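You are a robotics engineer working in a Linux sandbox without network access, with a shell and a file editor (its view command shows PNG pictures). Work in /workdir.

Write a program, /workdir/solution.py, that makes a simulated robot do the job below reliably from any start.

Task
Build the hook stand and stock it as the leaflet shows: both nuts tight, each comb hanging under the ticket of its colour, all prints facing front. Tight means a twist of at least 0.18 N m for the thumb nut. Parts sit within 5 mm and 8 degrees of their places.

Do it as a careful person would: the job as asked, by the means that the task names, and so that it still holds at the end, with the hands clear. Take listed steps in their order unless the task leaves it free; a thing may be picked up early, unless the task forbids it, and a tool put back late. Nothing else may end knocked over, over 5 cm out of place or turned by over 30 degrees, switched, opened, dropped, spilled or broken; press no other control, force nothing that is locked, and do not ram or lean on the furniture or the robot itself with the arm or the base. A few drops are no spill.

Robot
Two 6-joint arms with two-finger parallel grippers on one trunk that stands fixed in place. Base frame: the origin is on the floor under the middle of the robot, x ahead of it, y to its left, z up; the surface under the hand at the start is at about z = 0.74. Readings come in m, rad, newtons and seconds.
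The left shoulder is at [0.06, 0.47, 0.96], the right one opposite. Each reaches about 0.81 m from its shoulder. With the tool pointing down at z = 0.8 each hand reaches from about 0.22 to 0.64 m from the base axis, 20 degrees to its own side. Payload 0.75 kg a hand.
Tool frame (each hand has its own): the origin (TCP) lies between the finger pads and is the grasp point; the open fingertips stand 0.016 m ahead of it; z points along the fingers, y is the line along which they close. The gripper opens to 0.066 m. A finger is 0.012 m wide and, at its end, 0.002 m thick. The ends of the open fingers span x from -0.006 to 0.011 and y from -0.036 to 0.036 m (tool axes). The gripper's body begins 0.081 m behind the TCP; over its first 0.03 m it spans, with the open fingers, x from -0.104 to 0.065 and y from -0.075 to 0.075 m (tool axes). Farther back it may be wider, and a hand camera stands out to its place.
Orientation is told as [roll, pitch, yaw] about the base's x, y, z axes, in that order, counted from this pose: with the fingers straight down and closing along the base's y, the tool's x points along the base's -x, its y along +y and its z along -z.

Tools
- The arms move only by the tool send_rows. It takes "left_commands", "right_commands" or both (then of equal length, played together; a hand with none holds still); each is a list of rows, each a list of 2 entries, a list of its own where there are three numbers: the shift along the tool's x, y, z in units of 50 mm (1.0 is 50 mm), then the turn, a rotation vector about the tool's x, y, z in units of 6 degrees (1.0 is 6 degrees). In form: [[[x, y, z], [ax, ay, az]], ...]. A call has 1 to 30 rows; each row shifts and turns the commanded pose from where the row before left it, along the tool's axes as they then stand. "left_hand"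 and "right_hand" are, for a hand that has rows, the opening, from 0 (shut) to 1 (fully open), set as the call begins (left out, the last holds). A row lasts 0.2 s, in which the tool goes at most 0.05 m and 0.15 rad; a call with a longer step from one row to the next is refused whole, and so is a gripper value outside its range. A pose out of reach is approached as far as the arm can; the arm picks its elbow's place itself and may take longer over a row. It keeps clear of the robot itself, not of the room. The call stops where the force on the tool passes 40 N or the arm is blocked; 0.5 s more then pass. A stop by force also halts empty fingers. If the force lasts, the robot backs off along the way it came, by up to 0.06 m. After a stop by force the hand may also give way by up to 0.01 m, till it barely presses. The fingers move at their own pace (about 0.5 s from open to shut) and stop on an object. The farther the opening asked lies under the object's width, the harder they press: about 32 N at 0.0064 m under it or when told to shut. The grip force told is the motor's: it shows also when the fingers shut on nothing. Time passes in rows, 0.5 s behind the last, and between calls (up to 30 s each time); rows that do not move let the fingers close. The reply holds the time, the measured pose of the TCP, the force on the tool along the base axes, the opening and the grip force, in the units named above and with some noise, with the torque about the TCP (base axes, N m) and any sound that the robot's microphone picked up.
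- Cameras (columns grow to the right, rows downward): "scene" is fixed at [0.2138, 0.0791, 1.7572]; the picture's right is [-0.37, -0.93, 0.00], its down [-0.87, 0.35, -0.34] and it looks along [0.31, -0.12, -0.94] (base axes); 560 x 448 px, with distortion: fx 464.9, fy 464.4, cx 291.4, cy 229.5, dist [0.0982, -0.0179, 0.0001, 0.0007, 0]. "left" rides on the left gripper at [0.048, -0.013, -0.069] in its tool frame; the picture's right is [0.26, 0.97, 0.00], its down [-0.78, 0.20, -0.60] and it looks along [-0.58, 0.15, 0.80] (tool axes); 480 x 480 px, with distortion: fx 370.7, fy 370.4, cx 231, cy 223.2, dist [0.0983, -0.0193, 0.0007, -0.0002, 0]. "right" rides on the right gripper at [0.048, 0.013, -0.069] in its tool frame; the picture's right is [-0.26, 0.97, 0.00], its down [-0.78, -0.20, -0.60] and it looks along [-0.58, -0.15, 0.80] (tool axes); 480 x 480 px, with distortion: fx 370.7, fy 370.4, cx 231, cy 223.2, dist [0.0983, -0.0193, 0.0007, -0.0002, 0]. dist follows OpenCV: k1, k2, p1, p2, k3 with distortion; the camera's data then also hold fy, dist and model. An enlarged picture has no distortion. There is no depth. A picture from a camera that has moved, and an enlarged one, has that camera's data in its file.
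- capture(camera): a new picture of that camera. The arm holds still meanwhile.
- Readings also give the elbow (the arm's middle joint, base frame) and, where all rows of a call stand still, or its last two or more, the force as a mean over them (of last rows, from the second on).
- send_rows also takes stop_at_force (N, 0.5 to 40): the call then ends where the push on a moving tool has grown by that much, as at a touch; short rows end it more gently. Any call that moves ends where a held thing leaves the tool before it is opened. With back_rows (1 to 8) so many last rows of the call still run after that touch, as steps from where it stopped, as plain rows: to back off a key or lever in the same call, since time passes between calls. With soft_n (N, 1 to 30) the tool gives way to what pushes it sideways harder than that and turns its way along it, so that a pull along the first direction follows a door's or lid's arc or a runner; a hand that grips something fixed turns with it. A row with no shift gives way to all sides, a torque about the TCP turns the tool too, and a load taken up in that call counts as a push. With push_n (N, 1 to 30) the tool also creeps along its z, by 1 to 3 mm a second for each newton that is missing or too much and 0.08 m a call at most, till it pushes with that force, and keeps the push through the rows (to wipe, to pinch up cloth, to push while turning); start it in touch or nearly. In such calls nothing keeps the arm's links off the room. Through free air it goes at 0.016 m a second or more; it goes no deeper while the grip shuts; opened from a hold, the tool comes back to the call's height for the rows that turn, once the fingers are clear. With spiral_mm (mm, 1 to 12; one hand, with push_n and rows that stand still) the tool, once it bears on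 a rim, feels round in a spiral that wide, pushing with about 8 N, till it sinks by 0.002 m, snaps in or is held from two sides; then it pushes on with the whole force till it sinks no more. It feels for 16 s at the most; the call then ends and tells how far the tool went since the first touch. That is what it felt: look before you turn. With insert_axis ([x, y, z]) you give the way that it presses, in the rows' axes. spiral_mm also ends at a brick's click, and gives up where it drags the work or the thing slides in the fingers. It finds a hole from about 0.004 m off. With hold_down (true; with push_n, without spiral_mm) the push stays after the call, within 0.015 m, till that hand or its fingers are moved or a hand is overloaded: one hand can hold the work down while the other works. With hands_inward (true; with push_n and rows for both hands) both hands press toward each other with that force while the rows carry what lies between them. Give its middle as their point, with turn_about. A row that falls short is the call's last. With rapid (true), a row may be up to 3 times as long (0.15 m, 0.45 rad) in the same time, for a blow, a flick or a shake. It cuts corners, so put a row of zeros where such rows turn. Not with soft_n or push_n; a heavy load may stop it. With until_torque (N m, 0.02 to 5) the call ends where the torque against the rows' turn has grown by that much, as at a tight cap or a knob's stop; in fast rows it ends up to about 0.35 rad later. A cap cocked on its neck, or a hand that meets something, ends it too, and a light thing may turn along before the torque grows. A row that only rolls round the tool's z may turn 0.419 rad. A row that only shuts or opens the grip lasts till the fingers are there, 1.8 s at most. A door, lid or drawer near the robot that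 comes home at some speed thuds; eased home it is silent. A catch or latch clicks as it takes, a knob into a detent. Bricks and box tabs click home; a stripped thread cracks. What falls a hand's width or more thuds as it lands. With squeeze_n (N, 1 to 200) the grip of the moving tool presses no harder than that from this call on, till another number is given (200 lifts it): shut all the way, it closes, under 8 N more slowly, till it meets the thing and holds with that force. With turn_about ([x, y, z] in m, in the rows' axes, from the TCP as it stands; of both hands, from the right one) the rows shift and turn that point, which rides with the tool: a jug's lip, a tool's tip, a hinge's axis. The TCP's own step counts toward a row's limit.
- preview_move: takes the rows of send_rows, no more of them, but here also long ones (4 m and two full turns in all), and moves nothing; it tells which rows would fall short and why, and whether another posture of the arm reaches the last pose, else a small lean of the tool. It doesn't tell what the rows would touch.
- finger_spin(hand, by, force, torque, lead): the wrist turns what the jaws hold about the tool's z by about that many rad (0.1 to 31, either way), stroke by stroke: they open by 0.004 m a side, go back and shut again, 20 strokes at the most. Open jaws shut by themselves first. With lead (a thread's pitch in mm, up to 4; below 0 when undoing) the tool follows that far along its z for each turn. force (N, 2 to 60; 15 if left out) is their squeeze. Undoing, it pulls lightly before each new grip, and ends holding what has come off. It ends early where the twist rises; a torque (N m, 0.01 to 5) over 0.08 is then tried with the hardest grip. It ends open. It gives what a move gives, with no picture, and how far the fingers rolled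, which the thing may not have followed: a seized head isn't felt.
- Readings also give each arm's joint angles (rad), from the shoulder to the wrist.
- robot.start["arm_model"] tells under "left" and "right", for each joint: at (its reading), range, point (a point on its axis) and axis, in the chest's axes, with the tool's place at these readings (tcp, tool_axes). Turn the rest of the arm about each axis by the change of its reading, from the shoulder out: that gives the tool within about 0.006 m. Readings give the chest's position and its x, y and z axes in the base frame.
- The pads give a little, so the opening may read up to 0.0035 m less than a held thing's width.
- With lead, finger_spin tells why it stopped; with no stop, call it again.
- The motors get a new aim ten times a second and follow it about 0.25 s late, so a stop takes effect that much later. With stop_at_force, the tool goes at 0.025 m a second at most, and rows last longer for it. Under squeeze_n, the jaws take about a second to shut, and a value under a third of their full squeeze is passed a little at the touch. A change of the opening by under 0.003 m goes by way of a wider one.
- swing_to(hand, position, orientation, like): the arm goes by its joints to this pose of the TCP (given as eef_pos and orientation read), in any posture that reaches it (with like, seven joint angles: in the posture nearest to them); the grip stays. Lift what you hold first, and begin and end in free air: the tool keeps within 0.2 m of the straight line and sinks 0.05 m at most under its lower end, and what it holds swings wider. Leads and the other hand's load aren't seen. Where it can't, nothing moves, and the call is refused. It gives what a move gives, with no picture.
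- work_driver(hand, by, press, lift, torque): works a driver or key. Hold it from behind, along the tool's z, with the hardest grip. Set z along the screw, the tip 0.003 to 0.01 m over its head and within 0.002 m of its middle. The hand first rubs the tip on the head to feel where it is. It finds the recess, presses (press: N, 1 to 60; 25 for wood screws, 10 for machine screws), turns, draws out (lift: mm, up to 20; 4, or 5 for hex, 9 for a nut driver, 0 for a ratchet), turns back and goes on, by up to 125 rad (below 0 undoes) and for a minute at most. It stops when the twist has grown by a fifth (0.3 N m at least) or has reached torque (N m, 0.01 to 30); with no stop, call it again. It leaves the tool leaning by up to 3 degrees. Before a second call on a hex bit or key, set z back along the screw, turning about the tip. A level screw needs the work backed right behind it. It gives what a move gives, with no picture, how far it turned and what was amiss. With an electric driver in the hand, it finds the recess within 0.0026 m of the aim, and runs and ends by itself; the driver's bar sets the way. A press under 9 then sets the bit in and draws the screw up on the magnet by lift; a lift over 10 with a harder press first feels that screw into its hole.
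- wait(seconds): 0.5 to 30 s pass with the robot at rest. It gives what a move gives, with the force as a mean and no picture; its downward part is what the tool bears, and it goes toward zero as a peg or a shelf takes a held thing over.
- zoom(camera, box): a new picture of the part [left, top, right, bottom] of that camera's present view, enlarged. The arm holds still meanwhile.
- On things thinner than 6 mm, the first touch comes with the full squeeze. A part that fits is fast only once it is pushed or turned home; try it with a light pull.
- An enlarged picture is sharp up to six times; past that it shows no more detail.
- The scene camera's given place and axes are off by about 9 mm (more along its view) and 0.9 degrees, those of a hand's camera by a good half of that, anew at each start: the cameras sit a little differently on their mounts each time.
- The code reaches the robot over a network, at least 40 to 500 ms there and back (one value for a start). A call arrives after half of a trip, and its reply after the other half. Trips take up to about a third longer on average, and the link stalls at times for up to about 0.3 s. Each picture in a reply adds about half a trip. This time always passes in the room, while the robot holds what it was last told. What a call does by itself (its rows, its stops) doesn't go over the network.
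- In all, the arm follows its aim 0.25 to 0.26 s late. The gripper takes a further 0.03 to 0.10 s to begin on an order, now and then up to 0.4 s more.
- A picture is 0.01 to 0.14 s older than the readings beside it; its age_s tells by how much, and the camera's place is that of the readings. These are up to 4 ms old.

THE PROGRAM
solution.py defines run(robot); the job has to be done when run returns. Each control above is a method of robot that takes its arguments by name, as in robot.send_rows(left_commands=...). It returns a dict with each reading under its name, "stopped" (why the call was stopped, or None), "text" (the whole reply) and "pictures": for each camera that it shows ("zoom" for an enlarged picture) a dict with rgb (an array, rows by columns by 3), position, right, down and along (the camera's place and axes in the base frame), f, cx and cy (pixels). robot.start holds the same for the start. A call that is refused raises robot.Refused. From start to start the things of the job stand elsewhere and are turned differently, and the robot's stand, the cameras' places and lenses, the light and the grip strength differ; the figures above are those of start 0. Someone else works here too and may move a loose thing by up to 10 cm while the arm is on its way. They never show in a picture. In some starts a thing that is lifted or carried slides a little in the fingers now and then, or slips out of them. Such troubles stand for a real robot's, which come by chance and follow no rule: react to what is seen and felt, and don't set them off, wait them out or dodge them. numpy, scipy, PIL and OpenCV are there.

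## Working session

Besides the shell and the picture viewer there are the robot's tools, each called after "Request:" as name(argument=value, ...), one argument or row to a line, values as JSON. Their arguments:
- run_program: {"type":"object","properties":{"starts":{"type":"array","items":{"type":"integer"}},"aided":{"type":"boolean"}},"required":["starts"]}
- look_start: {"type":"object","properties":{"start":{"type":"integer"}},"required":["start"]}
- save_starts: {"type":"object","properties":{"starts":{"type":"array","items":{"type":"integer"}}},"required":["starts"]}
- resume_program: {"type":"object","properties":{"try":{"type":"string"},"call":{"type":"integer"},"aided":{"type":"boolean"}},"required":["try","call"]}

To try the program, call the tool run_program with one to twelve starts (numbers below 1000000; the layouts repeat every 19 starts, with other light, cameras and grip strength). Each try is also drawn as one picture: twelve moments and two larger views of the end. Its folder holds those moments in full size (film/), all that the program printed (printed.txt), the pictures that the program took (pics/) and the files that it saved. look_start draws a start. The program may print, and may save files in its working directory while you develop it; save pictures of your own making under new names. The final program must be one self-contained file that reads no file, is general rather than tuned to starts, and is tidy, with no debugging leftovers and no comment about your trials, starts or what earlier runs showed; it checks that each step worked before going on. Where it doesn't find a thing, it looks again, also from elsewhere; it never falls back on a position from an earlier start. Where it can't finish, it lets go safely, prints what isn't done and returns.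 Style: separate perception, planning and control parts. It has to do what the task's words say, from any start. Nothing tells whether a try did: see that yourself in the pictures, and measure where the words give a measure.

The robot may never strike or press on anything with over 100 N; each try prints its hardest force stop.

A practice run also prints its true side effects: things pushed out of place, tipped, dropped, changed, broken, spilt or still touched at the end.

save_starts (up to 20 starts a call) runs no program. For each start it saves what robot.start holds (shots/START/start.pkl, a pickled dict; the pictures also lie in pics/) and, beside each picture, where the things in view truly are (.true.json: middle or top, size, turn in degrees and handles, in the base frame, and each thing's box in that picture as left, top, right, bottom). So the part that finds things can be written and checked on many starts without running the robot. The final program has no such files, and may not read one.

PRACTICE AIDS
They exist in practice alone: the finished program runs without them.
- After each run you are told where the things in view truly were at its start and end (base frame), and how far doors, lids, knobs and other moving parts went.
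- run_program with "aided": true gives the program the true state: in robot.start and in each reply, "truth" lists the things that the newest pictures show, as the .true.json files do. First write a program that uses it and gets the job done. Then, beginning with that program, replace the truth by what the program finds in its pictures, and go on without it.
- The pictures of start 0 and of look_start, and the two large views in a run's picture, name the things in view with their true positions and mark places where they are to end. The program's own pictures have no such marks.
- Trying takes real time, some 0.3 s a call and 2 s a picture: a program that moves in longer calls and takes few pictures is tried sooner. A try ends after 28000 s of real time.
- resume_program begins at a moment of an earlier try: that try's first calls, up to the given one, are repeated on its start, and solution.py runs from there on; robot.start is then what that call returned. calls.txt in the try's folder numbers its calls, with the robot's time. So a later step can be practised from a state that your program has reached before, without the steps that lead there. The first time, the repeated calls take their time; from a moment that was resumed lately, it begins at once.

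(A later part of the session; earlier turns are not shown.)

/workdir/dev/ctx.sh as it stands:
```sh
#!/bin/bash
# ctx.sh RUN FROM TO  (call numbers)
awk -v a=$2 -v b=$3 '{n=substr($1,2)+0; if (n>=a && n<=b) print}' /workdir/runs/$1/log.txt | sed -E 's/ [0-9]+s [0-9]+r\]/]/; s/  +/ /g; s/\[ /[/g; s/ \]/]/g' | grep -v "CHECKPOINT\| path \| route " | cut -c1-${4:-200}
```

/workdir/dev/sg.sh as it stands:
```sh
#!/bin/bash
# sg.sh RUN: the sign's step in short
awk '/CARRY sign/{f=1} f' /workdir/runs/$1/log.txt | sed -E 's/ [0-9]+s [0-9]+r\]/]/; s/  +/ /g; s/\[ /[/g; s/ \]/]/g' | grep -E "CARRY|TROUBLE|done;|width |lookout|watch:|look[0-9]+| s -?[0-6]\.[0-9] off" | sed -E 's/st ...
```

```bash
cd /workdir; dev/sg.sh 051_start213 | cut -c1-200 | tail -40; echo ======; dev/sg.sh 051_start228 | cut -c1-200 | tail -30
```

```text
[1109] watch: s 35.3 off [2.7 -1.7 0.8 2.3 -1.7 2.2] turn 0.8 spread [7.8 17.5 15.1 13.4 2.9 8.]
[1118] look177 x1.0 0.50/331 0.50/393 0.42/402 0.29/394 | sign:0.00/0 base:0.61/337
[1118] look178 x3.5 0.50/332 0.50/393 0.45/403 0.29/401 | sign:0.00/0
[1118] TROUBLE Missing('the sign is not where it should be') ['deliver:2706', 'insert:2572', 'line_up:2512', 'watch:2483']
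[1122] lookout [-147.7 -124. 239.6] 2.4s
[1130] look180 x1.0 0.00/0 0.76/32 0.65/355 0.64/388 0.75/407 0.65/346 | sign:0.57/414
[1130] watch: s 29.8 off [-2.4 -0.8 1.8 -0.3 -0.8 -0.6] turn 2.7 spread [1.7 2.3 2.7 2.1 1.5 1.5]
[1139] look181 x1.0 0.07/29 0.44/60 0.69/348 0.70/385 0.54/311 | sign:0.54/390
[1139] look182 x3.5 0.09/29 0.47/60 0.68/347 0.69/387 0.55/314 | sign:0.54/391
[1139] watch: s 14.0 off [1.5 -0.7 -0.3 0.9 -0.7 0.4] turn 0.8 spread [1.7 1.9 2.7 2.1 1.5 1.4]
[1143] Fz 5.3 s 6.5 off [-0.2 0.2 0.2 -0.3 0.2 -0.2]
[1144] Fz 4.9 s 2.8 off [-0.3 0.2 0.2 -0.3 0.2 -0.2]
[1145] Fz 16.2 s 1.5 off [-0.2 0.6 0.2 -0.2 0.6 -0.1]
[1146] Fz 21.7 s 1.5 off [0.2 0.5 0.1 0.2 0.5 -0.2]
[1147] Fz 33.9 s 1.3 off [0.9 0. -0.1 0.9 0. -0.1]
[1149] width 22.0 -> 21.9 force 0.1
[1153] look183 x1.0 0.90/67 0.77/486 0.71/418 | sign:0.85/326
[1161] CARRY sign left z [0.1 3.4 -9.4] [2.8 3.4 -9.] xz 0.3 strain 0.00 0.00
[1163] look185 x1.0 0.79/467 | sign:0.86/112
[1167] look186 x1.0 0.69/380 | sign:0.69/130
[1171] width 0.0 -> 2.8 force 33.5
[1174] lookout [-51. -289. 68.8] 2.2s
[1180] look187 x1.0 0.50/378 0.50/359 0.52/677 0.52/638 0.63/311 | sign:0.60/197 base:0.53/1083
[1180] watch: s 28.8 off [-0.6 -1.5 0.9 2.2 -1.5 0.] turn 1.6 spread [1.6 2.2 3. 1.6 2. 0.9]
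[1188] look188 x1.0 0.52/357 0.51/380 0.53/650 | sign:0.49/128 base:0.48/600
[1188] look189 x3.5 0.53/357 0.51/381 0.52/644 | sign:0.49/122
[1188] watch: s 7.3 off [0.2 1.4 0.5 -0.4 1.4 -0.5] turn 1.0 spread [2.9 17.1 5.3 2.5 2.9 1.2]
[1191] Fz 2.6 s 6.8 off [-0.3 1.3 0.3 -0.4 1.3 -0.2]
[1197] Fz 2.9 s 6.3 off [-0.3 -0.1 0. -0.2 -0.1 0.]
[1198] Fz 5. s 3.5 off [-0.2 0.6 0.1 -0.2 0.6 -0.3]
[1199] Fz 3.6 s 1.5 off [0.1 -0.8 -0.1 0.1 -0.8 -0.1]
[1200] Fz 4.5 s -0.5 off [0.3 -0.7 0.1 0.3 -0.7 0.]
[1201] Fz 8. s -1.2 off [0.5 -1. 0.1 0.4 -1. -0.1]
[1205] look190 x1.0 0.51/376 0.51/368 0.54/608 | sign:0.60/93 base:0.47/618
[1205] watch: s -0.5 off [0.5 -1.4 0.3 0.7 -1.4 -0.1] turn 0.6 spread [2.3 14.7 2.2 1. 3.3 0.9]
[1206] width 22.0 -> 21.8 force 0.0
[1211] width 22.0 -> 21.9 force 0.0
[1215] look191 x1.0 0.52/451 0.71/460 0.61/645 | sign:0.93/228
[1215] done; misfit [7.5 23.6] True
[1231] look193 x1.0 0.66/1460 0.60/1348 0.61/1160 0.54/658 0.60/1395 0.51/1342 0.50/1438 0.56/1080 0.60/1126 0.58/644 | sign:0.90/
======
[1195] CARRY sign left z [0. 0. -10.] [3. -0. -9.5] xz -0.0 strain 0.00 0.90
[1198] look179 x1.0 0.83/336 | sign:0.98/86
[1202] look180 x1.0 0.75/357 | sign:0.76/107
[1206] width 0.0 -> 2.7 force 32.5
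[1210] lookout [-130. -225. 156.4] 4.4s
[1218] look181 x1.0 0.43/335 0.42/344 0.76/483 0.68/429 0.69/683 0.66/209 | sign:0.84/431 base:0.64/1249
[1218] watch: s 30.5 off [-2.7 -1.7 -0.1 -1.9 -1.7 -2.5] turn 1.6 spread [1.6 3.2 2.5 1.3 1.2 0.8]
[1227] look182 x1.0 0.41/345 0.44/368 0.56/424 0.53/424 | sign:0.69/257 base:0.46/888
[1227] watch: s 8.5 off [1.8 1.2 -0.3 2.2 1.2 0.3] turn 0.4 spread [3.5 7.9 4.7 1.5 2. 1.2]
[1228] Fz 3.1 s 6.0 off [-0.8 -1. -0.5 0.3 -1. 0.5]
[1234] Fz 2.9 s 6.3 off [-0.2 -0.3 0.5 0.2 -0.3 -0.5]
[1235] Fz -3.5 s 3.0 off [-0.2 1. -0.4 -0.1 1. 0.1]
[1236] Fz 3.3 s 2.0 off [0.3 -0.4 -0.7 0.3 -0.4 0.6]
[1237] Fz 6.1 s -1.0 off [1.1 0.2 -0.1 1.4 0.2 0.3]
[1238] Fz 10.3 s -2.0 off [1.5 0.2 -0.2 1.2 0.2 0.1]
[1242] look183 x1.0 0.42/325 0.44/377 0.58/326 0.59/361 | sign:0.93/146 base:0.48/879
[1242] watch: s -2.2 off [1.6 -0.1 -0.2 1.6 -0.1 0.2] turn 0.3 spread [4. 9.9 6.5 3.1 4. 2.]
[1243] width 22.0 -> 21.7 force 0.1
[1245] TROUBLE Trouble('the left arm cannot go straight there') ['right:2655', 'creep:2304', 'step_to:2296', 'line:2288']
[1246] width 22.0 -> 21.7 force 0.0
[1261] look185 x1.0 0.53/793 0.55/548 0.69/874 0.71/738 0.56/661 | sign:1.00/422
[1278] look187 x1.0 0.69/1476 0.62/1429 0.67/1181 0.58/1303 0.52/667 0.59/1289 0.55/1372 0.56/1267 0.55/1423 0.44/1480 0.48/1240 0
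```

```bash
cd /workdir; dev/ctx.sh 051_start228 800 830 200 | tail -30; cat src/f_arm.py
```

```text
[800] truth display hook [393. -97. 911.] -90.0 1 moved 4
[800] step err [-0.1 -0. -0.7] 0.2d lag [1. -9.9 3.2 -2.2 -2. 12.5] F [0.8 3.6 4.6] s 8.0 off [-0.1 0. 0.1 -0.2 0. 0.1]
[801] truth display hook [393. -97. 907.] -90.0 1 moved 4
[801] step err [-0.1 -0.6 -1.2] 0.1d lag [1. -9.9 2.2 -2.2 -1.2 13.2] F [1.4 1.8 4.] s 4.0 off [-0.1 -0.6 -0.2 -0.2 -0.6 -0.1]
[802] truth display hook [393. -98. 904.] -90.0 1 moved 3
[802] step err [0.1 -0.2 0.] 0.1d lag [1. -9.5 1.5 -2.2 -0.5 13.6] F [2.1 2.9 4.5] s 1.0 off [-0.1 -0.8 -0.1 -0.1 -0.8 -0.1]
[803] truth display hook [395. 106. 903.] -90.0 1 moved 2
[803] step err [0.7 0. 2.8] 0.2d lag [1. -8.9 2.6 -2.2 -1.6 14.] F [6.2 5.4 11.7] s 0.8 off [0.6 -0.8 0. 0.6 -0.8 -0.1]
[805] width 44.8 -> 45.0 force 0.1
[809] look109 x1.0 247_zoom:0.58/993 248_right:0.68/693 249_zoom:0.62/786 | hook:0.70/689 | left hand [0.4 -1.5 0.2 0.1 -0.1 -0.2]; right hand [0. 0.2 0.9 0.1 -0. -0.1]; hook [0.3 0.4 -0. -0.3 -0.4 0.
[809] look110 x3.5 247_zoom:0.55/994 248_right:0.66/693 249_zoom:0.61/784 | hook:0.70/687 | left hand [-0.1 -0.2 0.1 0. -0. -0.]; right hand [-0. -0. -0. -0. -0. -0.]; hook [0.3 0.4 -0. -0.4 -0.4 0.2]
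[809] look111 x3.5 247_zoom:0.53/994 248_right:0.64/693 249_zoom:0.62/787 | hook:0.70/690 | left hand [-0. -0.1 -0. 0. -0. 0.]; hook [-0.1 0.9 -0.6 -0.6 -0.3 0.2]; base [0. -0. -0. 0. -0. 0.] 2.7s
[809] done; misfit [0.5 0.5] True
[809] CARRY green comb right cost 4.57 width 52 open [66. 66.] from [656.9 -338.9 746. 0.1 1.5] to [385.6 -32.4 800. -0.1 0.4] depth 38 z [5.2 0. -8.5] [5. 0.1 -8.7] xz -0.5 strain 0.00 0.00
[812] look112 x1.0 250_right:0.87/156 | green comb:0.91/116 | right hand [-0.4 -0.2 0.5 -0.1 0. -0.]; green comb [0.6 -0.3 0. -0. -0.4 -0.] 0.2s
[814] step err [-4.3 -0.6 -24.1] 2.0d lag [3.2 -0.5 12.7 -27. -2. 30.4] F [-12.8 -3.3 2.3] 
[815] TROUBLE Trouble('something is in the way of the right hand') ['pick:2440', 'grip:2395', 'approach:2388', 'creep:2308']
[816] width 66.0 -> 65.8 force 0.1
[818] search113 base 0.68 [392.1 0.4 739.9 -0.1 0.4] 1.7s
[823] CARRY green comb right cost 4.70 width 52 open [66. 66.] from [657.5 -339.3 746. 0. 1.9] to [386.4 -31.9 800.1 -0. 0.4] depth 38 z [5.3 -0. -8.5] [5. 0.1 -8.7] xz 0.5 strain 0.10 0.00
[825] look114 x1.0 255_right:0.75/550 | green comb:0.72/94 | right hand [-1.5 -0.1 -0.5 -0.3 0.1 -0.1]; green comb [-0.8 -0.1 0. -0.3 0.3 -0.1] 0.6s
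[827] step err [-0.9 -0.9 -0.2] 0.5d lag [2.9 -17.1 17.2 -25.6 -5.9 27.2] F [-11.8 -2.9 1.2] 
[828] step err [-0.6 0.5 -1.1] 0.5d lag [2.6 -17.1 15.5 -25.6 -4.1 28.5] F [-13.2 -3.5 1.3] 
[829] look115 x1.0 256_right:0.73/489 | green comb:0.60/107 | right hand [-0.3 0. -0.3 -0. -0. 0.]; green comb [-4.7 1.3 0. 0.7 2.4 0.1] 0.6s
[830] step err [-1.5 -1.2 -1.1] 0.3d lag [2.9 -15.7 11.7 -24.3 -2.9 25.5] F [-14.5 -3.9 -0.6] 


# ======================================================================================
# Control: the arms
# ======================================================================================

class Links:
    """Kinematics of an arm with waist, shoulder, elbow and a wrist whose three axes meet."""

    def __init__(self, model, chest):
        self.used = [i for i, (low, high) in enumerate(model["range"]) if high > low]
        points, axes, angles = (np.array(model[key])[self.used] for key in ("point", "axis", "at"))
        self.signs = np.where([True, False, False, True, False, True], np.sign(axes[0, 2]), 1.0)
        self.limits = np.array(model["range"])[self.used]
        self.shoulder = points[1] + chest
        upper = points[2] - points[1]
        self.upper, self.fore = np.linalg.norm(upper), np.linalg.norm(points[4] - points[2])
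        self.hand = np.linalg.norm(model["tcp"] - points[4])
        self.crook = np.arctan2(upper @ about_z(angles[0] * self.signs[0])[:, 0], upper[2]) - angles[1]

    def chain(self, joints):
        """Poses of the upper arm, the forearm and the tool."""
        waist = about_z(joints[0])
        upper, fore = waist @ about_y(joints[1] + self.crook), waist @ about_y(joints[1] + joints[2])
        tool = fore @ about_z(joints[3]) @ about_y(joints[4]) @ about_z(joints[5])
        elbow = self.shoulder + upper[:, 2] * self.upper
        tcp = elbow + fore[:, 2] * self.fore + tool[:, 2] * self.hand
        return pose(self.shoulder, upper), pose(elbow, fore), pose(tcp, tool)

    def tool(self, joints):
        return self.chain(joints)[2]

    def jacobian(self, joints):
        upper, fore, tool = self.chain(joints)
        axes = np.array([UP, upper[:3, 1], fore[:3, 1], fore[:3, 2], fore[:3, :3] @ about_z(joints[3])[:, 1], tool[:3, 2]])
        levers = [tool[:3, 3] - self.shoulder] * 2 + [tool[:3, 3] - fore[:3, 3]] + [tool[:3, 2] * self.hand] * 3
        return np.hstack([cross(axes, np.array(levers)), axes]).T

    def joints_for(self, T):
        """The postures with the elbow up and the wrist bent down; the arm is straight if a pose is too far."""
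        x, y, z = np.moveaxis(T[..., :3, 3] - T[..., :3, 2] * self.hand - self.shoulder, -1, 0)
        cosine = (x * x + y * y + z * z - self.upper ** 2 - self.fore ** 2) / (2 * self.upper * self.fore)
        waist, bend = np.arctan2(y, x), np.arccos(np.clip(cosine, -1, 1))
        lean = (np.arctan2(np.hypot(x, y), z)
                - np.arctan2(self.fore * np.sin(bend), self.upper + self.fore * np.cos(bend)))
        cw, sw, cp, sp = (f(angle)[..., None] for angle in (waist, lean + bend) for f in (np.cos, np.sin))
        outward, sideways = cw * T[..., 0, :3] + sw * T[..., 1, :3], cw * T[..., 1, :3] - sw * T[..., 0, :3]
        across, along = cp * outward - sp * T[..., 2, :3], sp * outward + cp * T[..., 2, :3]
        return np.stack([waist, lean - self.crook, bend + self.crook, np.arctan2(sideways[..., 2], across[..., 2]),
                         np.arccos(np.clip(along[..., 2], -1, 1)), np.arctan2(along[..., 1], -along[..., 0])], -1)

    def strain(self, joints):
        """0 for an easy posture, 1 where the arm is as stretched or a joint as far turned as may be used."""
        margins = np.minimum(joints - self.limits[:, 0], self.limits[:, 1] - joints).min(-1)
        return np.max([(1.0 - joints[..., 2] + self.crook) / 0.6, (0.6 - joints[..., 4]) / 0.35,
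                       (0.4 - margins) / 0.3, (np.abs(joints[..., 3]) - 1.3) / 0.8, 0 * margins], 0)

    def slack(self, joints):
        """How far each joint's command must run ahead before it turns; the shoulder's grows with its load."""
        reach = self.upper * np.sin(joints[1] + self.crook) + self.fore * np.sin(joints[1] + joints[2])
        return np.array([2.6, 5.8 + 31 * abs(reach), 8.0, 3.0, 4.3, 3.3]) * 1e-3


class Calibration:
    """Where the tool truly is for a reading: joint offsets, sag and the arm's place, learnt from pictures."""
    NOISE = doubt(0.8, 0.15).sizes

    def __init__(self, links):
        self.links = links
        self.values = np.zeros(19)
        root = doubt((12, 12, 3), (0.3, 0.3, 0.7)).sizes
        self.covariance = np.diag(np.concatenate([[0.025] * 6, [0.02] * 4, root, [0.4 * DEG] * 3]) ** 2)
        self.last, self.rest = np.full(6, 9.0), np.zeros(6)

    def loads(self, joints):
        """What the offsets and the weight of the outer arm add to each joint, for each of their values."""
        drop = self.links.jacobian(joints)[2]
        return np.hstack([np.eye(6), np.diag(-drop / [1, 0.5, 0.3, 0.2, 0.2, 1])[:, 1:5]])

    def offsets(self, joints):
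        nearness = np.exp(-np.sum((joints - self.last) ** 2) / 0.3)
        return self.loads(joints) @ self.values[:10] + self.rest * nearness

    def mounts(self):
        shoulder = pose(self.links.shoulder)
        return twisted(shoulder, self.values[10:16]) @ inv(shoulder), pose(rotation=rot(self.values[16:]))

    def chain(self, joints):
        (root, tip), (upper, fore, tool) = self.mounts(), self.links.chain(joints + self.offsets(joints))
        return root @ upper, root @ fore, root @ tool @ tip

    def tool(self, joints):
        return self.chain(joints)[2]

    def true_joints(self, T):
        root, tip = self.mounts()
        return self.links.joints_for(inv(root) @ T @ inv(tip))

    def joints_for(self, T):
        """What the joints read when the tool is truly at this pose."""
        joints = true = self.true_joints(T)
        for _ in range(2):
            joints = true - self.offsets(joints)
        return joints

    def effects(self, joints):
        T, root = self.tool(joints), np.eye(6)
        root[:3, 3:] = cross(np.eye(3), T[:3, 3] - self.links.shoulder).T
        return np.hstack([self.links.jacobian(joints) @ self.loads(joints), root, np.eye(6)[:, 3:] @ T[:3, :3]])

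    def uncertainty(self, joints):
        """The doubt of the tool's place at a posture."""
        effects = np.kron(np.eye(2), self.tool(joints)[:3, :3].T) @ self.effects(joints)
        return Doubt(np.sqrt(np.diag(effects @ self.covariance @ effects.T) + 2 * self.NOISE ** 2), np.eye(4))

    def learn(self, joints, seen, trusted):
        """Takes in the tool's place as seen; only a well seen place in a new posture teaches the whole model."""
        self.rest = np.zeros(6)
        if trusted and np.abs(joints - self.last).max() > 0.08:
            effects = self.effects(joints)
            gain = self.covariance @ effects.T @ np.linalg.inv(
                effects @ self.covariance @ effects.T + np.diag(self.NOISE ** 2))
            self.values += gain @ twist_between(self.tool(joints), seen)
            self.covariance -= gain @ effects @ self.covariance
        self.last = joints.copy()
        self.rest = wrap(self.true_joints(seen) - joints - self.offsets(joints))


class Arm:
    """One arm with its gripper and camera. Its frames tell where they truly are.

    The joints stop short of their command by their friction. So the command carries a lead in the sense in which
    each joint is to turn, and the lag that the last moves have shown. While its fingers are at a part, opening is
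    how far they may open there; dock is the place that a held part is going into or out of.
    """
    FULL_WIDTH = 0.066
    STILL = [[0.0, 0.0, 0.0], [0.0, 0.0, 0.0]]

    def __init__(self, robot, side):
        self.robot, self.side, self.sign = robot, side, 1 if side == "left" else -1
        self.links = Links(robot.start["arm_model"][side], np.array(robot.start["chest position"]))
        self.calibration = Calibration(self.links)
        self.hand = Frame(f"{side} hand", np.eye(4), None, SHAPES[f"{side} hand"])
        self.fingers = [Frame(name, np.eye(4), self.hand, SHAPES[name]) for name in ("first finger", "second finger")]
        self.limbs = [Frame(name, np.eye(4), None, SHAPES[name]) for name in ("upper arm", "forearm")]
        self.joints = self.width = self.reply = self.held = self.dock = self.opening = None
        self.command = self.sense = self.lag = self.lag_variance = None
        self.read(robot.start)
        self.forget_command()
        self.told_mount = inv(self.links.tool(self.joints)) @ camera_pose(robot.start["pictures"][side])
        self.camera = Frame(f"{side} camera", self.told_mount, self.hand)

    @property
    def body(self):
        return self.limbs + [self.hand] + self.fingers

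    @property
    def lead(self):
        return self.sense * self.links.slack(self.joints)

    def strain(self, T):
        return self.links.strain(self.calibration.true_joints(T))

    @contextlib.contextmanager
    def imagined(self, T):
        """Lets the arm's frames stand for a while as if the open hand were at this pose."""
        real = self.joints, self.width
        self.joints, self.width = self.calibration.joints_for(T), self.FULL_WIDTH
        self.place_frames()
        try:
            yield
        finally:
            self.joints, self.width = real
            self.place_frames()

    def read(self, reply):
        """Takes the joint angles from a reply, made finer by the tool's pose that it tells."""
        roll, pitch, yaw = reply[f"{self.side}_orientation"]
        told = pose(reply[f"{self.side}_eef_pos"], about_z(yaw) @ about_y(pitch) @ rot([roll, 0, 0]) @ about_y(np.pi))
        self.width, self.reply = reply[f"{self.side}_width"], reply
        self.match(np.array(reply[f"{self.side}_joint angles"])[self.links.used] * self.links.signs, told, 8.0)

    def read_picture(self, picture):
        """Joints creep while they wait; a picture tells where they have got to."""
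        self.match(self.joints, camera_pose(picture) @ inv(self.told_mount), 2.0)

    def match(self, joints, told, weight):
        weights = np.repeat([weight, 1.0], 3)
        jacobian = self.links.jacobian(joints) * weights[:, None]
        error = twist_between(self.links.tool(joints), told) * weights
        self.joints = joints + np.linalg.solve(jacobian.T @ jacobian + 0.003 * weight * np.eye(6), jacobian.T @ error)
        self.place_frames()

    def place_frames(self):
        self.limbs[0].local, self.limbs[1].local, self.hand.local = self.calibration.chain(self.joints)
        for finger, sign in zip(self.fingers, (1, -1)):
            finger.local = pose((0, sign * self.width / 2, 0))

    def rows_to(self, aim, pace=1.0):
        """Rows that take the motors' command straight to these joint angles."""
        poses = [self.links.tool(joints) for joints in np.linspace(self.command, aim, 9)]
        shift, turn = np.max([gap_between(a, b) for a, b in zip(poses, poses[1:])], 0) * 8
        count = int(max(shift / 0.044, turn / 0.135) / pace) + 1
        poses = [self.links.tool(joints) for joints in np.linspace(self.command, aim, count + 1)]
        self.command = np.array(aim)
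        steps = [inv(a) @ b for a, b in zip(poses, poses[1:])]
        return [[(step[:3, 3] / 0.05).tolist(), (rotvec(step[:3, :3]) / (6 * DEG)).tolist()] for step in steps]

    def send(self, rows, width=None, **options):
        if width is not None:
            options[f"{self.side}_hand"] = float(np.clip(width / self.FULL_WIDTH, 0, 1))
        for first in range(0, len(rows), 30):
            self.read(self.robot.send_rows(**{f"{self.side}_commands": rows[first:first + 30]}, **options))
            if self.reply["stopped"]:
                self.forget_command()
                raise Trouble(f"the {self.side} arm was stopped: {self.reply['stopped']}")

    def forget_command(self):
        self.command, self.sense, self.lag, self.lag_variance = self.joints.copy(), np.zeros(6), np.zeros(6), 1e-4

    def learn_lag(self, turned):
        """A joint that has turned shows its lag, give or take its stickiness; one that has not only bounds it."""
        behind, slack, way = self.command - self.joints, self.links.slack(self.joints), np.linalg.norm(turned)
        sense = np.where(np.abs(self.sense) == 1, self.sense, np.sign(turned))
        shown = np.where(np.abs(turned) > 1.5e-3, behind - sense * slack, np.clip(self.lag, behind - slack, behind + slack))
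        variance = self.lag_variance + 0.0006 ** 2 + (0.02 * way) ** 2
        gain = variance / (variance + 0.0025 ** 2 + (0.015 * way) ** 2)
        self.lag, self.lag_variance = self.lag + gain * (shown - self.lag), (1 - gain) * variance

    def set_width(self, width, **options):
        self.send([self.STILL], width, **options)
        self.lag_variance += 0.002 ** 2

    def shut(self, squeeze=200):
        self.set_width(0.0, squeeze_n=squeeze)

    def roll(self, goal, step=0.41, **options):
        """Turns the last joint alone to this angle; tells whether a rise in the torque ended that early."""
        angle = goal - self.command[5]
        count = int(abs(angle) / step) + 1
        rows = [[[0.0, 0.0, 0.0], [0.0, 0.0, angle / count / (6 * DEG)]]] * count
        self.command[5], self.sense[5] = goal, np.sign(angle)
        try:
            self.send(rows, **options)
        except Trouble:
            if "torque" not in self.reply["stopped"]:
                raise
        return bool(self.reply["stopped"])

    def lead_for(self, joints, change):
        """The lead for a change that ends at this posture; a joint that is to stand still is given less of it."""
        self.sense = np.where(np.abs(change) > 1e-3, np.sign(change), self.sense / 2)
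        return self.sense * self.links.slack(joints)

    def follow(self, path, pace=1.0, width=None):
        """Goes through these postures; joints that turn back first take up their slack."""
        rows, start, last, lead = [], self.joints, self.joints, self.lead
        for joints in path:
            before, lead = lead, self.lead_for(joints, joints - last)
            if np.abs(lead - before).max() > 0.01 and np.abs(joints - last).max() > 0.01:
                rows += self.rows_to(last + self.lag + self.sense * self.links.slack(last))
            self.lag = self.lag * np.exp(-np.sum((joints - last) ** 2))
            rows += self.rows_to(joints + self.lag + lead, pace)
            last = joints
        self.send(rows + [self.STILL] * (len(rows) > 4), width)
        self.learn_lag(self.joints - start)

    def line(self, *poses):
        """Postures along straight lines from the hand's place through these poses."""
        path, last = [], self.hand.world
        for T in poses:
            twist = twist_between(last, T)
            count = int(max(np.linalg.norm(twist[:3]) / 0.02, np.linalg.norm(twist[3:]) / 0.1)) + 1
            path += [self.calibration.joints_for(twisted(last, twist * k / count)) for k in range(1, count + 1)]
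            last = T
        path = np.array(path)
        if self.links.strain(path).max() > 1.5 or np.abs(np.diff([self.joints, *path], axis=0)).max() > 0.8:
            raise Trouble(f"the {self.side} arm cannot go straight there")
        return path

    def step_to(self, T, point=PINCH, lean=0.5 * DEG):
        """A short move that puts a point of the hand right and leaves a slight lean as it is; gives the miss."""
        now, aim = self.hand.world, apply(T, point)
        turn = twist_between(now, T)[3:]
        rotation = rot(turn * (np.linalg.norm(turn) > lean)) @ now[:3, :3]
        self.follow(self.line(pose(aim - rotation @ point, rotation)), 0.5)
        return aim - apply(self.hand.world, point)

    def creep(self, poses, point=PINCH, lean=0.5 * DEG):
        """Steps through these poses, and gives up if the hand is held back."""
        lag, shortfalls = self.lag, 0
        for T in poses:
            way = unit(apply(T, point) - apply(self.hand.world, point))
            miss = self.step_to(T, point, lean)
            shortfalls = shortfalls + 1 if miss @ way > 5 * MM else 0
            if shortfalls > 1 or np.linalg.norm(miss) > 15 * MM:
                self.ease(lag)
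                raise Trouble(f"something is in the way of the {self.side} hand")

    def ease(self, lag):
        """Takes back the push that has built up since the command had this lag."""
        self.lag, self.sense = lag, self.sense / 2
        self.send(self.rows_to(self.joints + self.lead + lag))


def steer(aims):
    """Sends each arm's command toward its pose in one call; what the arms fall short by is left as a pull."""
    rows = {}
    for arm, T in aims.items():
        joints = arm.calibration.joints_for(T)
        lead = arm.lead_for(joints, joints - (arm.command - arm.lead - arm.lag))
        rows[arm] = arm.rows_to(joints + lead + arm.lag, 0.15)
    count = max(map(len, rows.values()))
    reply = arm.robot.send_rows(**{f"{arm.side}_commands": own + [arm.STILL] * (count - len(own))
                                   for arm, own in rows.items()})
    for arm in aims:
        arm.read(reply)
        if reply["stopped"]:
            arm.forget_command()
    return not reply["stopped"]
```

```bash
cd /workdir; sed -n '810,816p' runs/051_start228/calls.txt | cut -c1-600; grep -n '^\[81[0-6]\]' runs/051_start228/log.txt | cut -c1-260; cat dev/hooks.py | head -150
```

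```text
810 1627.9 s send_rows
811 1632.1 s send_rows
812 1632.5 s capture
813 1634.5 s send_rows
814 1635.9 s send_rows
815 1637.0 s send_rows
816 1638.3 s send_rows


# ---------------------------------------------------------------- development only
import pickle, time, io, os, traceback
np.set_printoptions(precision=1, suppress=True, linewidth=220)
U = np.array([1e3, 1e3, 1e3, 57.3, 57.3, 57.3])
DEV = dict(calls=0, looks=0, truth={}, t=0.0, t0=time.time(), job=None, save=True)


class _P(pickle.Pickler):
    def persistent_id(self, o):
        if isinstance(o, type) and globals().get(o.__name__) is o and o.__module__ == Frame.__module__: return ("class", o.__name__)
        if isinstance(o, Shape):
            for k, v in SHAPES.items():
                if v is o: return ("shape", k)
        if isinstance(o, Spy): return ("robot", 0)
        if o is DEV["job"].mishaps: return ("dict", 1)
        if isinstance(o, np.ndarray) and o.ndim == 3 and o.shape[0] > 300 and o.shape[1] > 300 and o.dtype == np.float32:
            return ("image", DEV.setdefault("images", {}).get(id(o)))
        if o is DEV["job"].planner.grasp_sets: return ("dict", 0)


def dump(name, what):
    with open(name, "wb") as f: _P(f).dump(what)


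def undump(name, robot=None):
    class _U(pickle.Unpickler):
        def persistent_load(self, p):
            k, v = p
            if k == "image" and name.startswith("/tmp/dry"): return None
            if k == "image":
                import glob
                files = sorted((f for f in glob.glob(os.path.dirname(name) + "/pics/*.png") if "/000_" not in f), key=lambda f: int(os.path.basename(f).split("_")[0]))
                first = min(int(m.split("_")[0]) for m in [os.path.basename(f) for f in files]) if files else 0
                calls = open(os.path.dirname(name) + "/calls.txt").read().splitlines() if os.path.exists(os.path.dirname(name) + "/calls.txt") else []
                import re
                log = open(os.path.dirname(name) + "/log.txt").read(); c0 = int(re.match(r"\[(\d+)", log).group(1))
                if c0 > 10 and any(l.split()[0] == str(c0) and l.split()[-1] in ("zoom", "capture") for l in calls): files = files[1:]
                f = v and int(v.split("_")[0]) < len(files) and files[int(v.split("_")[0])]
                if not f or not os.path.exists(f): return None
                return cv2.GaussianBlur(cv2.imread(f)[..., ::-1].astype(np.float32), (0, 0), 0.8)
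            return {"class": lambda: globals()[v], "shape": lambda: SHAPES[v], "robot": lambda: robot, "dict": dict}[k]()
    r = _U(open(name, "rb")).load()
    for a in (r[0] if isinstance(r, tuple) else r).arms:
        if "lead" in a.__dict__: del a.__dict__["lead"]; a.sense, a.lag_variance = np.zeros(6), 1e-4
    return r


class Spy:
    Refused = None
    def __init__(self, robot):
        self.robot, self.start, self.Refused = robot, robot.start, robot.Refused
        self.note(robot.start)
    def note(self, r):
        DEV["t"] = r.get("time_s", DEV["t"])
        if r.get("truth"):
            DEV["truth"] = r["truth"]; things = r["truth"]["things"] if isinstance(r["truth"], dict) else r["truth"]
            old = DEV.setdefault("old", [])
            for t in things:
                if "centre" not in t: continue
                same = [o for o in old if o["name"] == t["name"]]
                d = [np.linalg.norm(np.subtract(o["centre"], t["centre"])) for o in same]
                if d and min(d) < 0.0016: continue
                if d and min(d) < 0.02: old.remove(same[int(np.argmin(d))])
                if DEV["calls"] > DEV.get("first", 0): say("  truth", t["name"], np.array(t["centre"]) * 1e3, t.get("yaw"), t.get("tilt"), f"moved {min(d) * 1e3:.0f}" if d else "")
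                old.append(t)
    def __getattr__(self, name):
        def call(**kw):
            r = getattr(self.robot, name)(**kw)
            DEV["calls"] += 1; self.note(r)
            if r.get("pictures"):
                DEV["pics"] = DEV.get("pics", -1) + 1
                DEV["last_pic"] = f"{DEV['pics']:03d}_{next(iter(r['pictures']))}.png"
            if r.get("stopped") and "torque grew" not in r["stopped"]: say("STOPPED", name, r["stopped"])
            for line in r["text"].splitlines():
                if "sound" in line.lower() or "heard" in line.lower() or "microphone" in line.lower(): say("SOUND", line)
            if name in ("finger_spin",) or "push_n" in kw: say(name, {k: v for k, v in kw.items() if "commands" not in k}, "|".join(l for l in r["text"].splitlines() if not l.startswith(("left_", "right_", "chest", "time_s"))))
            return r
        return call


def say(*a):
    print(f"[{DEV['calls']} {DEV['t']:.0f}s {time.time() - DEV['t0']:.0f}r]", *a, flush=True)


def wrap_(cls, name):
    def deco(f):
        old = getattr(cls, name)
        setattr(cls, name, lambda self, *a, **k: f(old, self, *a, **k))
    return deco


def brief(T): return np.r_[T[:3, 3] * 1e3, yaw_of(T) / DEG, tilt_of(T) / DEG]


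@wrap_(Eyes, "take")
def _(old, self, arm, reply):
    v = old(self, arm, reply); v.name = DEV.get("last_pic"); DEV.setdefault("images", {})[id(v.image)] = v.name
    return v


@wrap_(Eyes, "measure")
def _(old, self, views, focus=(), scale=1.0):
    DEV["looks"] += 1; n = DEV["looks"]; t = time.process_time()
    if DEV["save"]: dump(f"look{n:03d}.pkl", (DEV["job"], views, focus, scale))
    frames = [a.hand for a in self.arms] + [p for p in dict.fromkeys([*focus, self.world.base]) if p.parent]
    before = [f.local for f in frames]
    fit = old(self, views, focus, scale); DEV["fit"] = fit
    moves = [f"{f.name} {twist_between(b, f.local) * U}" for f, b in zip(frames, before) if np.abs(b - f.local).max() > 2e-4]
    say(f" look{n} x{scale}", " ".join(f"{getattr(v, 'name', '')[:-4]}:{fit.support(view=v):.2f}/{fit.count(view=v)}" for v in views),
        "|", " ".join(f"{p.name}:{fit.seen[p]:.2f}/{fit.count(p)}" for p in focus), "|", "; ".join(moves), f"{time.process_time() - t:.1f}s")
    return fit


@wrap_(Eyes, "search")
def _(old, self, views, part, *a):
    t = time.process_time(); DEV["looks"] += 1
    if DEV["save"]: dump(f"look{DEV['looks']:03d}.pkl", (DEV["job"], views, part, None))
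    r = old(self, views, part, *a); say(f" search{DEV['looks']}", part.name, round(r, 2), r and brief(part.world), f"{time.process_time() - t:.1f}s"); return r


@wrap_(Hands, "carry")
def _(old, self, m):
    H, P = m.part.world @ m.grasp, m.place.pose() @ m.grasp
    say("CARRY", m.part.name, m.arm.side, f"cost {m.cost:.2f} width {m.width * 1e3:.0f} open {np.array(m.openings) * 1e3} from", brief(m.part.world), "to", brief(m.place.pose()),
        "depth", round(m.place.depth * 1e3), "z", H[:3, 2] * 10, P[:3, 2] * 10, "xz", H[2, 0].round(1), f"strain {m.arm.strain(H):.2f} {m.arm.strain(P):.2f}")
    old(self, m)
    say(" done; misfit", np.array(m.place.misfit(m.part)) * [1e3, 57.3], m.part.seated)


@wrap_(Arm, "step_to")
def _(old, self, T, point=PINCH, *a):
    r = old(self, T, point, *a); p = self.held; place = DEV.get("place")
    extra = f"s {place.progress(p) * 1e3:.1f} off {Hands.offsets(p, place).ravel() * 1e3}" if p and place and p.kind != "base" else ""
    say("   step err", (apply(self.hand.world, point) - apply(T, point)) * 1e3, f"{gap_between(T, self.hand.world)[1] / DEG:.1f}d", "lag", self.lag * 1e3, "F", np.array(self.reply[self.side + "_ft_force"]), extra)
    return r


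@wrap_(Arm, "roll")
def _(old, self, goal, *a, **k):
    j = self.joints[5]; r = old(self, goal, *a, **k); say(f"  roll {j:.2f} -> {self.joints[5]:.2f} of {goal:.2f}", k, r, self.reply[self.side + "_wrist_torque"][2]); return r


@wrap_(Arm, "set_width")
def _(old, self, w, **k):
    old(self, w, **k); say(f"  width {w * 1e3:.1f} -> {self.width * 1e3:.1f} force {self.reply[self.side + '_gripper_force']}")


for _n in ("insert", "set_down"):
```

```bash
cd /workdir; dev/ctx.sh 051_start213 1066 1131 230 | grep -v 'step err\|truth' | tail -32; sed -n 330,548p src/e_plan.py
```

```text
[1066] width 20.8 -> 21.0 force 0.1
[1070] look167 x1.0 326_zoom:0.51/1021 327_left:0.72/749 328_zoom:0.38/903 | green ticket:0.69/194 | left hand [0.1 -0.1 -0.8 0.1 -0. -0.]; right hand [-0.2 0.4 -0.2 -0.1 0.1 -0.1]; green ticket [0. -0.2 -0. -0.4 -3. 0.5]; base [0
[1070] look168 x3.5 326_zoom:0.51/1022 327_left:0.71/749 328_zoom:0.38/903 | green ticket:0.69/193 | left hand [0.1 -0. -0.2 0. 0. -0.]; right hand [0.1 0.1 0. -0.1 -0. 0.]; green ticket [0.1 -0.2 -0. -0.5 -3.2 0.5]; base [0. 0. -
[1070] look169 x3.5 326_zoom:0.50/1020 327_left:0.70/749 328_zoom:0.37/903 | green ticket:0.69/193 | right hand [0. -0. -0. -0. -0. -0.]; green ticket [-1.2 0.7 -0.8 -0.4 -2.7 0.5]; base [0. 0. -0.1 -0. 0. -0.] 4.3s
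[1070] done; misfit [1.1 3.1] True
[1070] CARRY sign left cost 0.75 width 4 open [22. 22.] from [295.1 334.3 746. -0.7 0.] to [319.1 35. 757.1 -1.2 17.5] depth 6 z [0. 0. -10.] [3. -0.1 -9.5] xz 0.0 strain 0.17 0.00
[1073] look170 x1.0 329_left:0.71/608 | sign:0.85/94 | left hand [0.2 -1. 0. -0.1 0.1 0.]; sign [-0.1 -0.1 0. -0. 0.1 0.]; base [0.3 -1.1 0.1 0. 0. -0.2] 0.7s
[1077] look171 x1.0 330_left:0.68/476 | sign:0.74/118 | left hand [-0. 0.1 0.1 -0.1 0. -0.1]; sign [-0. 0. 0. 0. 0.1 -0.]; base [0.4 -1.6 0.1 0.1 0. 0.3] 0.7s
[1082] width 0.0 -> 2.8 force 32.9
[1085] lookout False 1.8s
[1091] look172 x1.0 331_zoom:0.48/313 332_zoom:0.48/377 333_zoom:0.30/528 334_zoom:0.34/470 335_right:0.54/903 336_left:0.52/399 | sign:0.68/101 base:0.58/756 | left hand [-0.2 -0.7 -0.5 -0.2 -0.2 0.1]; right hand [0.7 -0.7 0.4 -0
[1091] watch: s 30.8 off [1.8 -2.1 1.2 3.2 -2.1 1.6] turn 1.0 spread [8.2 17.3 15.4 13.6 2.9 8.1]
[1100] look173 x1.0 337_zoom:0.49/334 338_zoom:0.47/396 339_zoom:0.48/380 340_zoom:0.39/375 | sign:0.00/0 base:0.60/339 | right hand [-0.8 1.1 -0. 0. 0. 0.]; base [0. -0. -0.1 -0. 0. 0.] 3.5s
[1100] look174 x3.5 337_zoom:0.50/334 338_zoom:0.48/396 339_zoom:0.48/374 340_zoom:0.37/375 | sign:0.00/0 | right hand [-0. 0.3 -0.1 -0. 0. 0.]; base [0. 0. -0.1 -0. 0. -0.] 3.7s
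[1100] TROUBLE Missing('the sign is not where it should be') ['deliver:2706', 'insert:2572', 'line_up:2512', 'watch:2483']
[1102] search175 base 0.59 [381.3 34. 739.4 -1.3 0.4] 1.8s
[1103] lookout False 1.9s
[1109] look176 x1.0 342_zoom:0.50/321 343_zoom:0.52/399 344_zoom:0.38/528 345_zoom:0.37/487 346_right:0.52/900 347_left:0.55/401 | sign:0.72/101 base:0.60/791 | left hand [0.8 -0. -1.5 -0. -0.2 0.]; right hand [0.7 -1.2 0.1 -0.1 -
[1109] watch: s 35.3 off [2.7 -1.7 0.8 2.3 -1.7 2.2] turn 0.8 spread [7.8 17.5 15.1 13.4 2.9 8.]
[1118] look177 x1.0 348_zoom:0.50/331 349_zoom:0.50/393 350_zoom:0.42/402 351_zoom:0.29/394 | sign:0.00/0 base:0.61/337 | right hand [-0.3 1.2 0.1 0. 0.1 -0.]; base [-0.2 0. -0.1 -0. -0. 0.1] 3.8s
[1118] look178 x3.5 348_zoom:0.50/332 349_zoom:0.50/393 350_zoom:0.45/403 351_zoom:0.29/401 | sign:0.00/0 | right hand [0.3 -0.3 0.1 -0.1 0. -0.1] 3.8s
[1118] TROUBLE Missing('the sign is not where it should be') ['deliver:2706', 'insert:2572', 'line_up:2512', 'watch:2483']
[1120] search179 base 0.58 [381.6 34.1 739.1 -1.1 0.2] 1.4s
[1122] lookout [-147.7 -124. 239.6] 2.4s
[1130] look180 x1.0 353_zoom:0.00/0 354_zoom:0.76/32 355_zoom:0.65/355 356_zoom:0.64/388 357_right:0.75/407 358_left:0.65/346 | sign:0.57/414 | left hand [-0.4 -0.6 -0.5 -0.1 -0.1 0.1]; right hand [1.8 -0.5 -0.2 -0.2 0.4 0.1]; sig
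[1130] watch: s 29.8 off [-2.4 -0.8 1.8 -0.3 -0.8 -0.6] turn 2.7 spread [1.7 2.3 2.7 2.1 1.5 1.5]

    def coverage(self, arm, way):
        """For each grasp on the base, its cost and how many poses of a way the arm can follow with it."""
        base = self.world.base
        hands = way[:, None] @ self.grasps(base).poses
        strain = np.maximum(arm.strain(hands), arm.strain(hands @ back(STANDOFF)))
        jumps = np.abs(np.diff(arm.calibration.true_joints(hands), axis=0, prepend=np.nan)).max(2) > 0.6
        costs = 0.5 * self.efforts(arm, base, base.place.turned(base.local)) + self.grasps(base).costs
        return costs, np.cumprod((strain < 0.95) & ~jumps, 0).sum(0)

    def tow(self, arm, index, way, obstacles):
        """A hand's part in sliding the base, and the hand's blocks for as long as it has room on the way."""
        base, bodies = self.world.base, []
        grasp, width = self.grasps(base).poses[index], self.grasps(base).widths[index]
        with_load = Blocks.of([thing for thing in self.world.things() + self.world.bounds if thing is not base])
        cost, opening = self.room(arm, base, base.place.turned(base.local), grasp, width, with_load, True)
        for T in way if cost < np.inf else ():
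            body = Blocks([item for d in (0, STANDOFF) for item in self.body(arm, T @ grasp @ back(d), opening, (10, 3))])
            if body.clearance(obstacles, MM) < 0:
                break
            bodies.append(body)
        return Move(cost, base, arm, grasp, width, base.place, (opening, opening)), bodies

    def slide(self, way):
        """The grips that take the heavy base farthest along a way, and the poses that they cover.

        The last grasp of each arm stands for none: one hand alone only draws the base nearer, by its middle.
        """
        obstacles, points = self.obstacles(self.world.base), self.grasps(self.world.base).poses[:, :2, 3]
        (left, left_counts), (right, right_counts) = (self.coverage(arm, way) for arm in self.arms)
        costs = np.full((len(points) + 1,) * 2, np.inf)
        costs[:-1, :-1] = (left[:, None] + right + 1.0 / (np.linalg.norm(points[:, None] - points, axis=2) + 0.01)
                           + np.linalg.norm(points[:, None] + points, axis=2) / 0.12)
        costs[:-1, -1], costs[-1, :-1] = (cost + 16 + np.abs(points[:, 1]) / 0.02 for cost in (left, right))
        counts, tows = np.minimum.outer(np.append(left_counts, 5), np.append(right_counts, 5)), {}
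        for _ in range(400):
            scores = np.where(counts >= min(3, len(way)), costs - 0.4 * counts, np.inf)
            pair = np.unravel_index(scores.argmin(), scores.shape)
            if scores[pair] == np.inf:
                break
            team, count = [(arm, k) for arm, k in zip(self.arms, pair) if k < len(points)], counts[pair]
            for arm, k in set(team) - set(tows):
                line = counts[k] if arm is self.arms[0] else counts[:, k]
                tows[arm, k] = self.tow(arm, k, way[:line.max()], obstacles)
                np.minimum(line, len(tows[arm, k][1]), out=line)
            if counts[pair] == count and len(team) == 2:
                apart = [a.clearance(b, MM) > 0 for a, b in zip(*(tows[member][1] for member in team))]
                counts[pair] = np.cumprod(apart).sum()
            if counts[pair] == count:
                return [tows[member][0] for member in team], way[:count]
        raise Trouble("there is no way to slide the base")

    def posture(self, arm, joints, width):
        """An arm on its way, with what it holds."""
        upper, fore, T = arm.calibration.chain(joints)
        items = self.gripper(arm, T, width, (6.0, 3.0)) + [(limb.shape, P, 15) for limb, P in zip(arm.limbs, (upper, fore))]
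        return Blocks(items + ([(arm.held.shape, T @ arm.held.local, 4)] if arm.held else []))

    def path(self, arm, goal, width, margin):
        """Postures that lead to the goal by straight legs, which away from the ends keep a margin; or None."""
        obstacles, ends = self.obstacles(also=self.other(arm).body), [arm.joints, goal]
        tight = [min(self.posture(arm, end, width).clearance(obstacles) - MM, 0) for end in ends]
        if tight[1] < -5 * MM:
            return None
        nodes = ends + [via for end in ends for via in self.vias(arm, end)] + [self.parking(arm)]
        marks = [apply(arm.calibration.tool(end), PINCH) for end in ends]

        def free(a, b):
            shift, turn = gap_between(arm.links.tool(a), arm.links.tool(b))
            count = int((shift + 0.17 * turn + 0.1 * np.abs(b - a).max()) / (12 * MM)) + 2
            for share in sorted(np.linspace(0, 1, count), key=lambda share: (share * 7 + 0.5) % 1):
                joints = a + (b - a) * share
                tip = apply(arm.calibration.tool(joints), PINCH)
                need = min(margin, *(least + 0.3 * max(np.linalg.norm(tip - mark) - 15 * MM, 0)
                                      for least, mark in zip(tight, marks)))
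                if self.posture(arm, joints, width).clearance(obstacles, margin + MM) < need:
                    return False
            return True

        def length(a, b):
            return 0.3 + np.abs((b - a) * [2, 2, 1.5, 0.7, 0.7, 0.7]).max()

        done, queue = set(), [(0.0, 0.0, [0])]
        while queue:
            _, cost, trail = heapq.heappop(queue)
            if trail[-1] in done or (len(trail) > 1 and not free(nodes[trail[-2]], nodes[trail[-1]])):
                continue
            if trail[-1] == 1:
                return [nodes[k] for k in trail[1:]]
            done.add(trail[-1])
            for k in set(range(len(nodes))) - done:
                total = cost + length(nodes[trail[-1]], nodes[k])
                heapq.heappush(queue, (total + (k != 1) * length(nodes[k], goal), total, trail + [k]))
        return None

    @staticmethod
    def vias(arm, joints):
        """Postures above and behind a posture, with the hand turned the same way."""
        T = arm.calibration.tool(joints)
        inward = unit((arm.links.shoulder - T[:3, 3] + T[:3, 2] * arm.links.hand) * [1, 1, 0])
        shifts = [UP * up + inward * pull for up, pull in ((0.04, 0.005), (0.09, 0.02), (0.15, 0.05), (0.24, 0.12))]
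        shifts += [-T[:3, 2] * 0.06, [-0.06, 0, 0.02], inward * 0.12 + UP * 0.06]
        vias = [arm.calibration.joints_for(shifted(T, shift)) for shift in shifts]
        return [via for via in vias if arm.links.strain(via) < 1.3 and np.abs(via - joints).max() < 1.3]

    def parking(self, arm):
        """A folded posture in which the arm hides least of the table from the scene camera."""
        spots = np.array(list(itertools.product(np.arange(0.25, 0.7, 0.04), np.arange(-0.56, 0.57, 0.04), [0.76])))
        camera, options = self.eyes.scene_camera.world, []
        seen = apply(inv(camera), spots)
        for waist in (-0.3, 0.1, 0.5, 0.9, 1.3, 1.7):
            joints = np.array([arm.sign * waist, -0.6, 1.95, 0.0, 1.6, 0.0])
            body = [Frame("", T, None, frame.shape) for frame, T in zip(arm.body, arm.links.chain(joints))]
            hidden = (Caster(camera, body).cast(seen[:, :2] / seen[:, 2:])[0] < 8).sum()
            options.append((hidden + 3 * waist, joints))
        return min(options, key=lambda option: option[0])[1]

    def viewpoints(self, arm, point, distances, heights):
        """Poses of a hand whose camera looks at a point: the easiest one for each place of the camera."""
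        found = []
        for distance, height, bearing in itertools.product(distances, heights, range(0, 360, 20)):
            along = about_z(bearing * DEG) @ about_y(height * DEG) @ X
            right = unit(np.cross(along, UP))
            camera = pose(point - along * distance, np.column_stack([right, np.cross(along, right), along]))
            hands = np.array([camera @ at(yaw=roll) for roll in range(0, 360, 30)]) @ inv(arm.camera.local)
            strain = arm.strain(hands) + 0.1 * np.abs(arm.calibration.true_joints(hands) - arm.joints).max(1)
            found += [[hands[k] for k in np.argsort(strain)[:4] if strain[k] < 0.9]]
        return [hands for hands in found if hands]

    def inspections(self, arm):
        """Poses, well clear of all things, from which a hand's camera sees its own side of the kit in different ways."""
        obstacles, chosen = self.obstacles(also=self.other(arm).body), []
        for x, y in ((0, 290), (110, 280), (60, 120), (0, 210)):
            point = apply(self.world.table.world, np.array([x, arm.sign * y, 20]) * MM)
            hands = [T for group in self.viewpoints(arm, point, (0.27,), (45, 65)) for T in group
                     if Blocks(self.body(arm, T, arm.FULL_WIDTH, (45.0, 45.0))).clearance(obstacles, MM) > 0]
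            if hands:
                postures = arm.calibration.true_joints(np.array(hands))
                known = arm.calibration.true_joints(np.array([arm.hand.world, *chosen]))
                novelty = np.linalg.norm(postures[:, None] - known, axis=2).min(1)
                chosen.append(hands[np.argmin(np.abs(novelty - 1.3) + arm.links.strain(postures))])
        return chosen

    def rounds(self, first):
        """Arms and points of the table to look at in a search, beginning with this point if there is one."""
        points = apply(self.world.table.world, np.array(list(itertools.product((-80, 130), range(-400, 500, 200), [0]))) * MM)
        points = points[np.argsort(points[:, 1], kind="stable")]
        for point in ([] if first is None else [first]) + list(points):
            for arm in self.arms:
                if arm.sign * point[1] > -0.1:
                    yield arm, point

    def outlooks(self, arm, point, heights):
        """Poses, well clear of all things, from which a hand's camera looks at a point."""
        obstacles = self.obstacles(also=self.other(arm).body)
        for hands in self.viewpoints(arm, point, (0.28,), heights):
            yield from itertools.islice((T for T in hands if Blocks(
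                self.body(arm, T, arm.FULL_WIDTH, (35.0, 35.0))).clearance(obstacles, MM) > 0), 1)

    def overlook(self, arm, point):
        """An easy pose from which a hand's camera looks down at a point as steeply as it can; or None."""
        for height in (75, 55, 38):
            if hands := list(self.outlooks(arm, point, (height,))):
                return min(hands, key=arm.strain)
        return None

    def vantage(self, arm, parts):
        """The pose from which a hand's camera shows these parts best; or None."""
        middle = np.mean([apply(part.world, part.shape.middle) for part in parts], 0)
        fit, options = Fit([self.eyes.lenses[arm]], parts, self.eyes.scenery(), {arm.hand: doubt(1, 1)}), [(0.0, None)]
        for T in list(self.outlooks(arm, middle, (20, 40, 65))):
            with arm.imagined(T):
                fit.sample()
            options.append((sum(fit.count(part) ** 0.5 for part in parts), T))
        return max(options, key=lambda option: option[0])[1]

    def lookout(self, watcher, part, place, avoid=None):
        """Where the free hand best sees a held part at the mouth of a place; None if it may stay where it is."""
        worker, eyes = self.other(watcher), self.eyes
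        hands = [place.pose(s) @ inv(part.local) for s in (0, place.length)]
        hands += [hands[0] @ back(STANDOFF)]
        busy = Blocks([item for T in hands for item in self.body(worker, T, 0.04, (12.0, 12.0))])
        obstacles, tips = self.obstacles(also=worker.body), apply(place.pose(place.depth), part.tips)
        carriers = place.parent.chain()[:-1]
        free = {part: eyes.doubt_of(part), worker.hand: doubt(2, 0.3), watcher.hand: doubt(2, 0.3)}
        free.update({carrier: eyes.doubt_of(carrier) for carrier in carriers[:1]})
        fit = Fit([], [part, *(carriers or self.world.mats)], eyes.scenery(), free, limit=80)

        def foresee(*views):
            fit.views = views
            return fit.foresee()

        def blur(T, others=None):
            with watcher.imagined(T):
                others = foresee(eyes.lenses[worker], *eyes.foreseen(None, tips)) if others is None else others
                fit.normal = np.eye(len(others)) + 0.3 * others + foresee(*eyes.foreseen(watcher, tips))
                sight = unit(tips.mean(0) - watcher.camera.world[:3, 3])
            edge_on = part.kind in FLAT and abs(sight @ place.pose()[:3, 0]) < 0.2
            spreads = [fit.spread(part, place.parent, tip)[:3] * [1, 1, 0.5] for tip in part.tips]
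            return np.linalg.norm(spreads, axis=1).mean() * (1 + 3 * edge_on)

        def clear(T):
            blocks = Blocks(self.body(watcher, T, watcher.FULL_WIDTH, (22.0, 22.0)))
            return blocks.clearance(obstacles, MM) > 0 and blocks.clearance(busy, MM) > 0

        hands = [T for group in self.viewpoints(watcher, tips.mean(0), (0.2, 0.3), (12, 30, 50))
                 for T in itertools.islice(filter(clear, group), len(tips))
                 if avoid is None or gap_between(T, avoid)[0] > 0.06]
        with watcher.imagined(watcher.calibration.tool(self.parking(watcher))):
            usual = foresee(eyes.lenses[worker], *eyes.foreseen(None, tips))
        options = [(blur(T), T) for T in sorted(hands, key=lambda T: blur(T, usual))[:8]]
        if avoid is not None:
            options.append((np.inf, None))
        elif clear(watcher.hand.world):
            options.append((0.8 * blur(watcher.hand.world), None))
        for _, T in sorted(options, key=lambda option: option[0]):
            if T is None or self.path(watcher, watcher.calibration.joints_for(T), watcher.FULL_WIDTH, 0.0):
                return T
        raise Trouble(f"there is no place from which to watch the {part.name}")
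```

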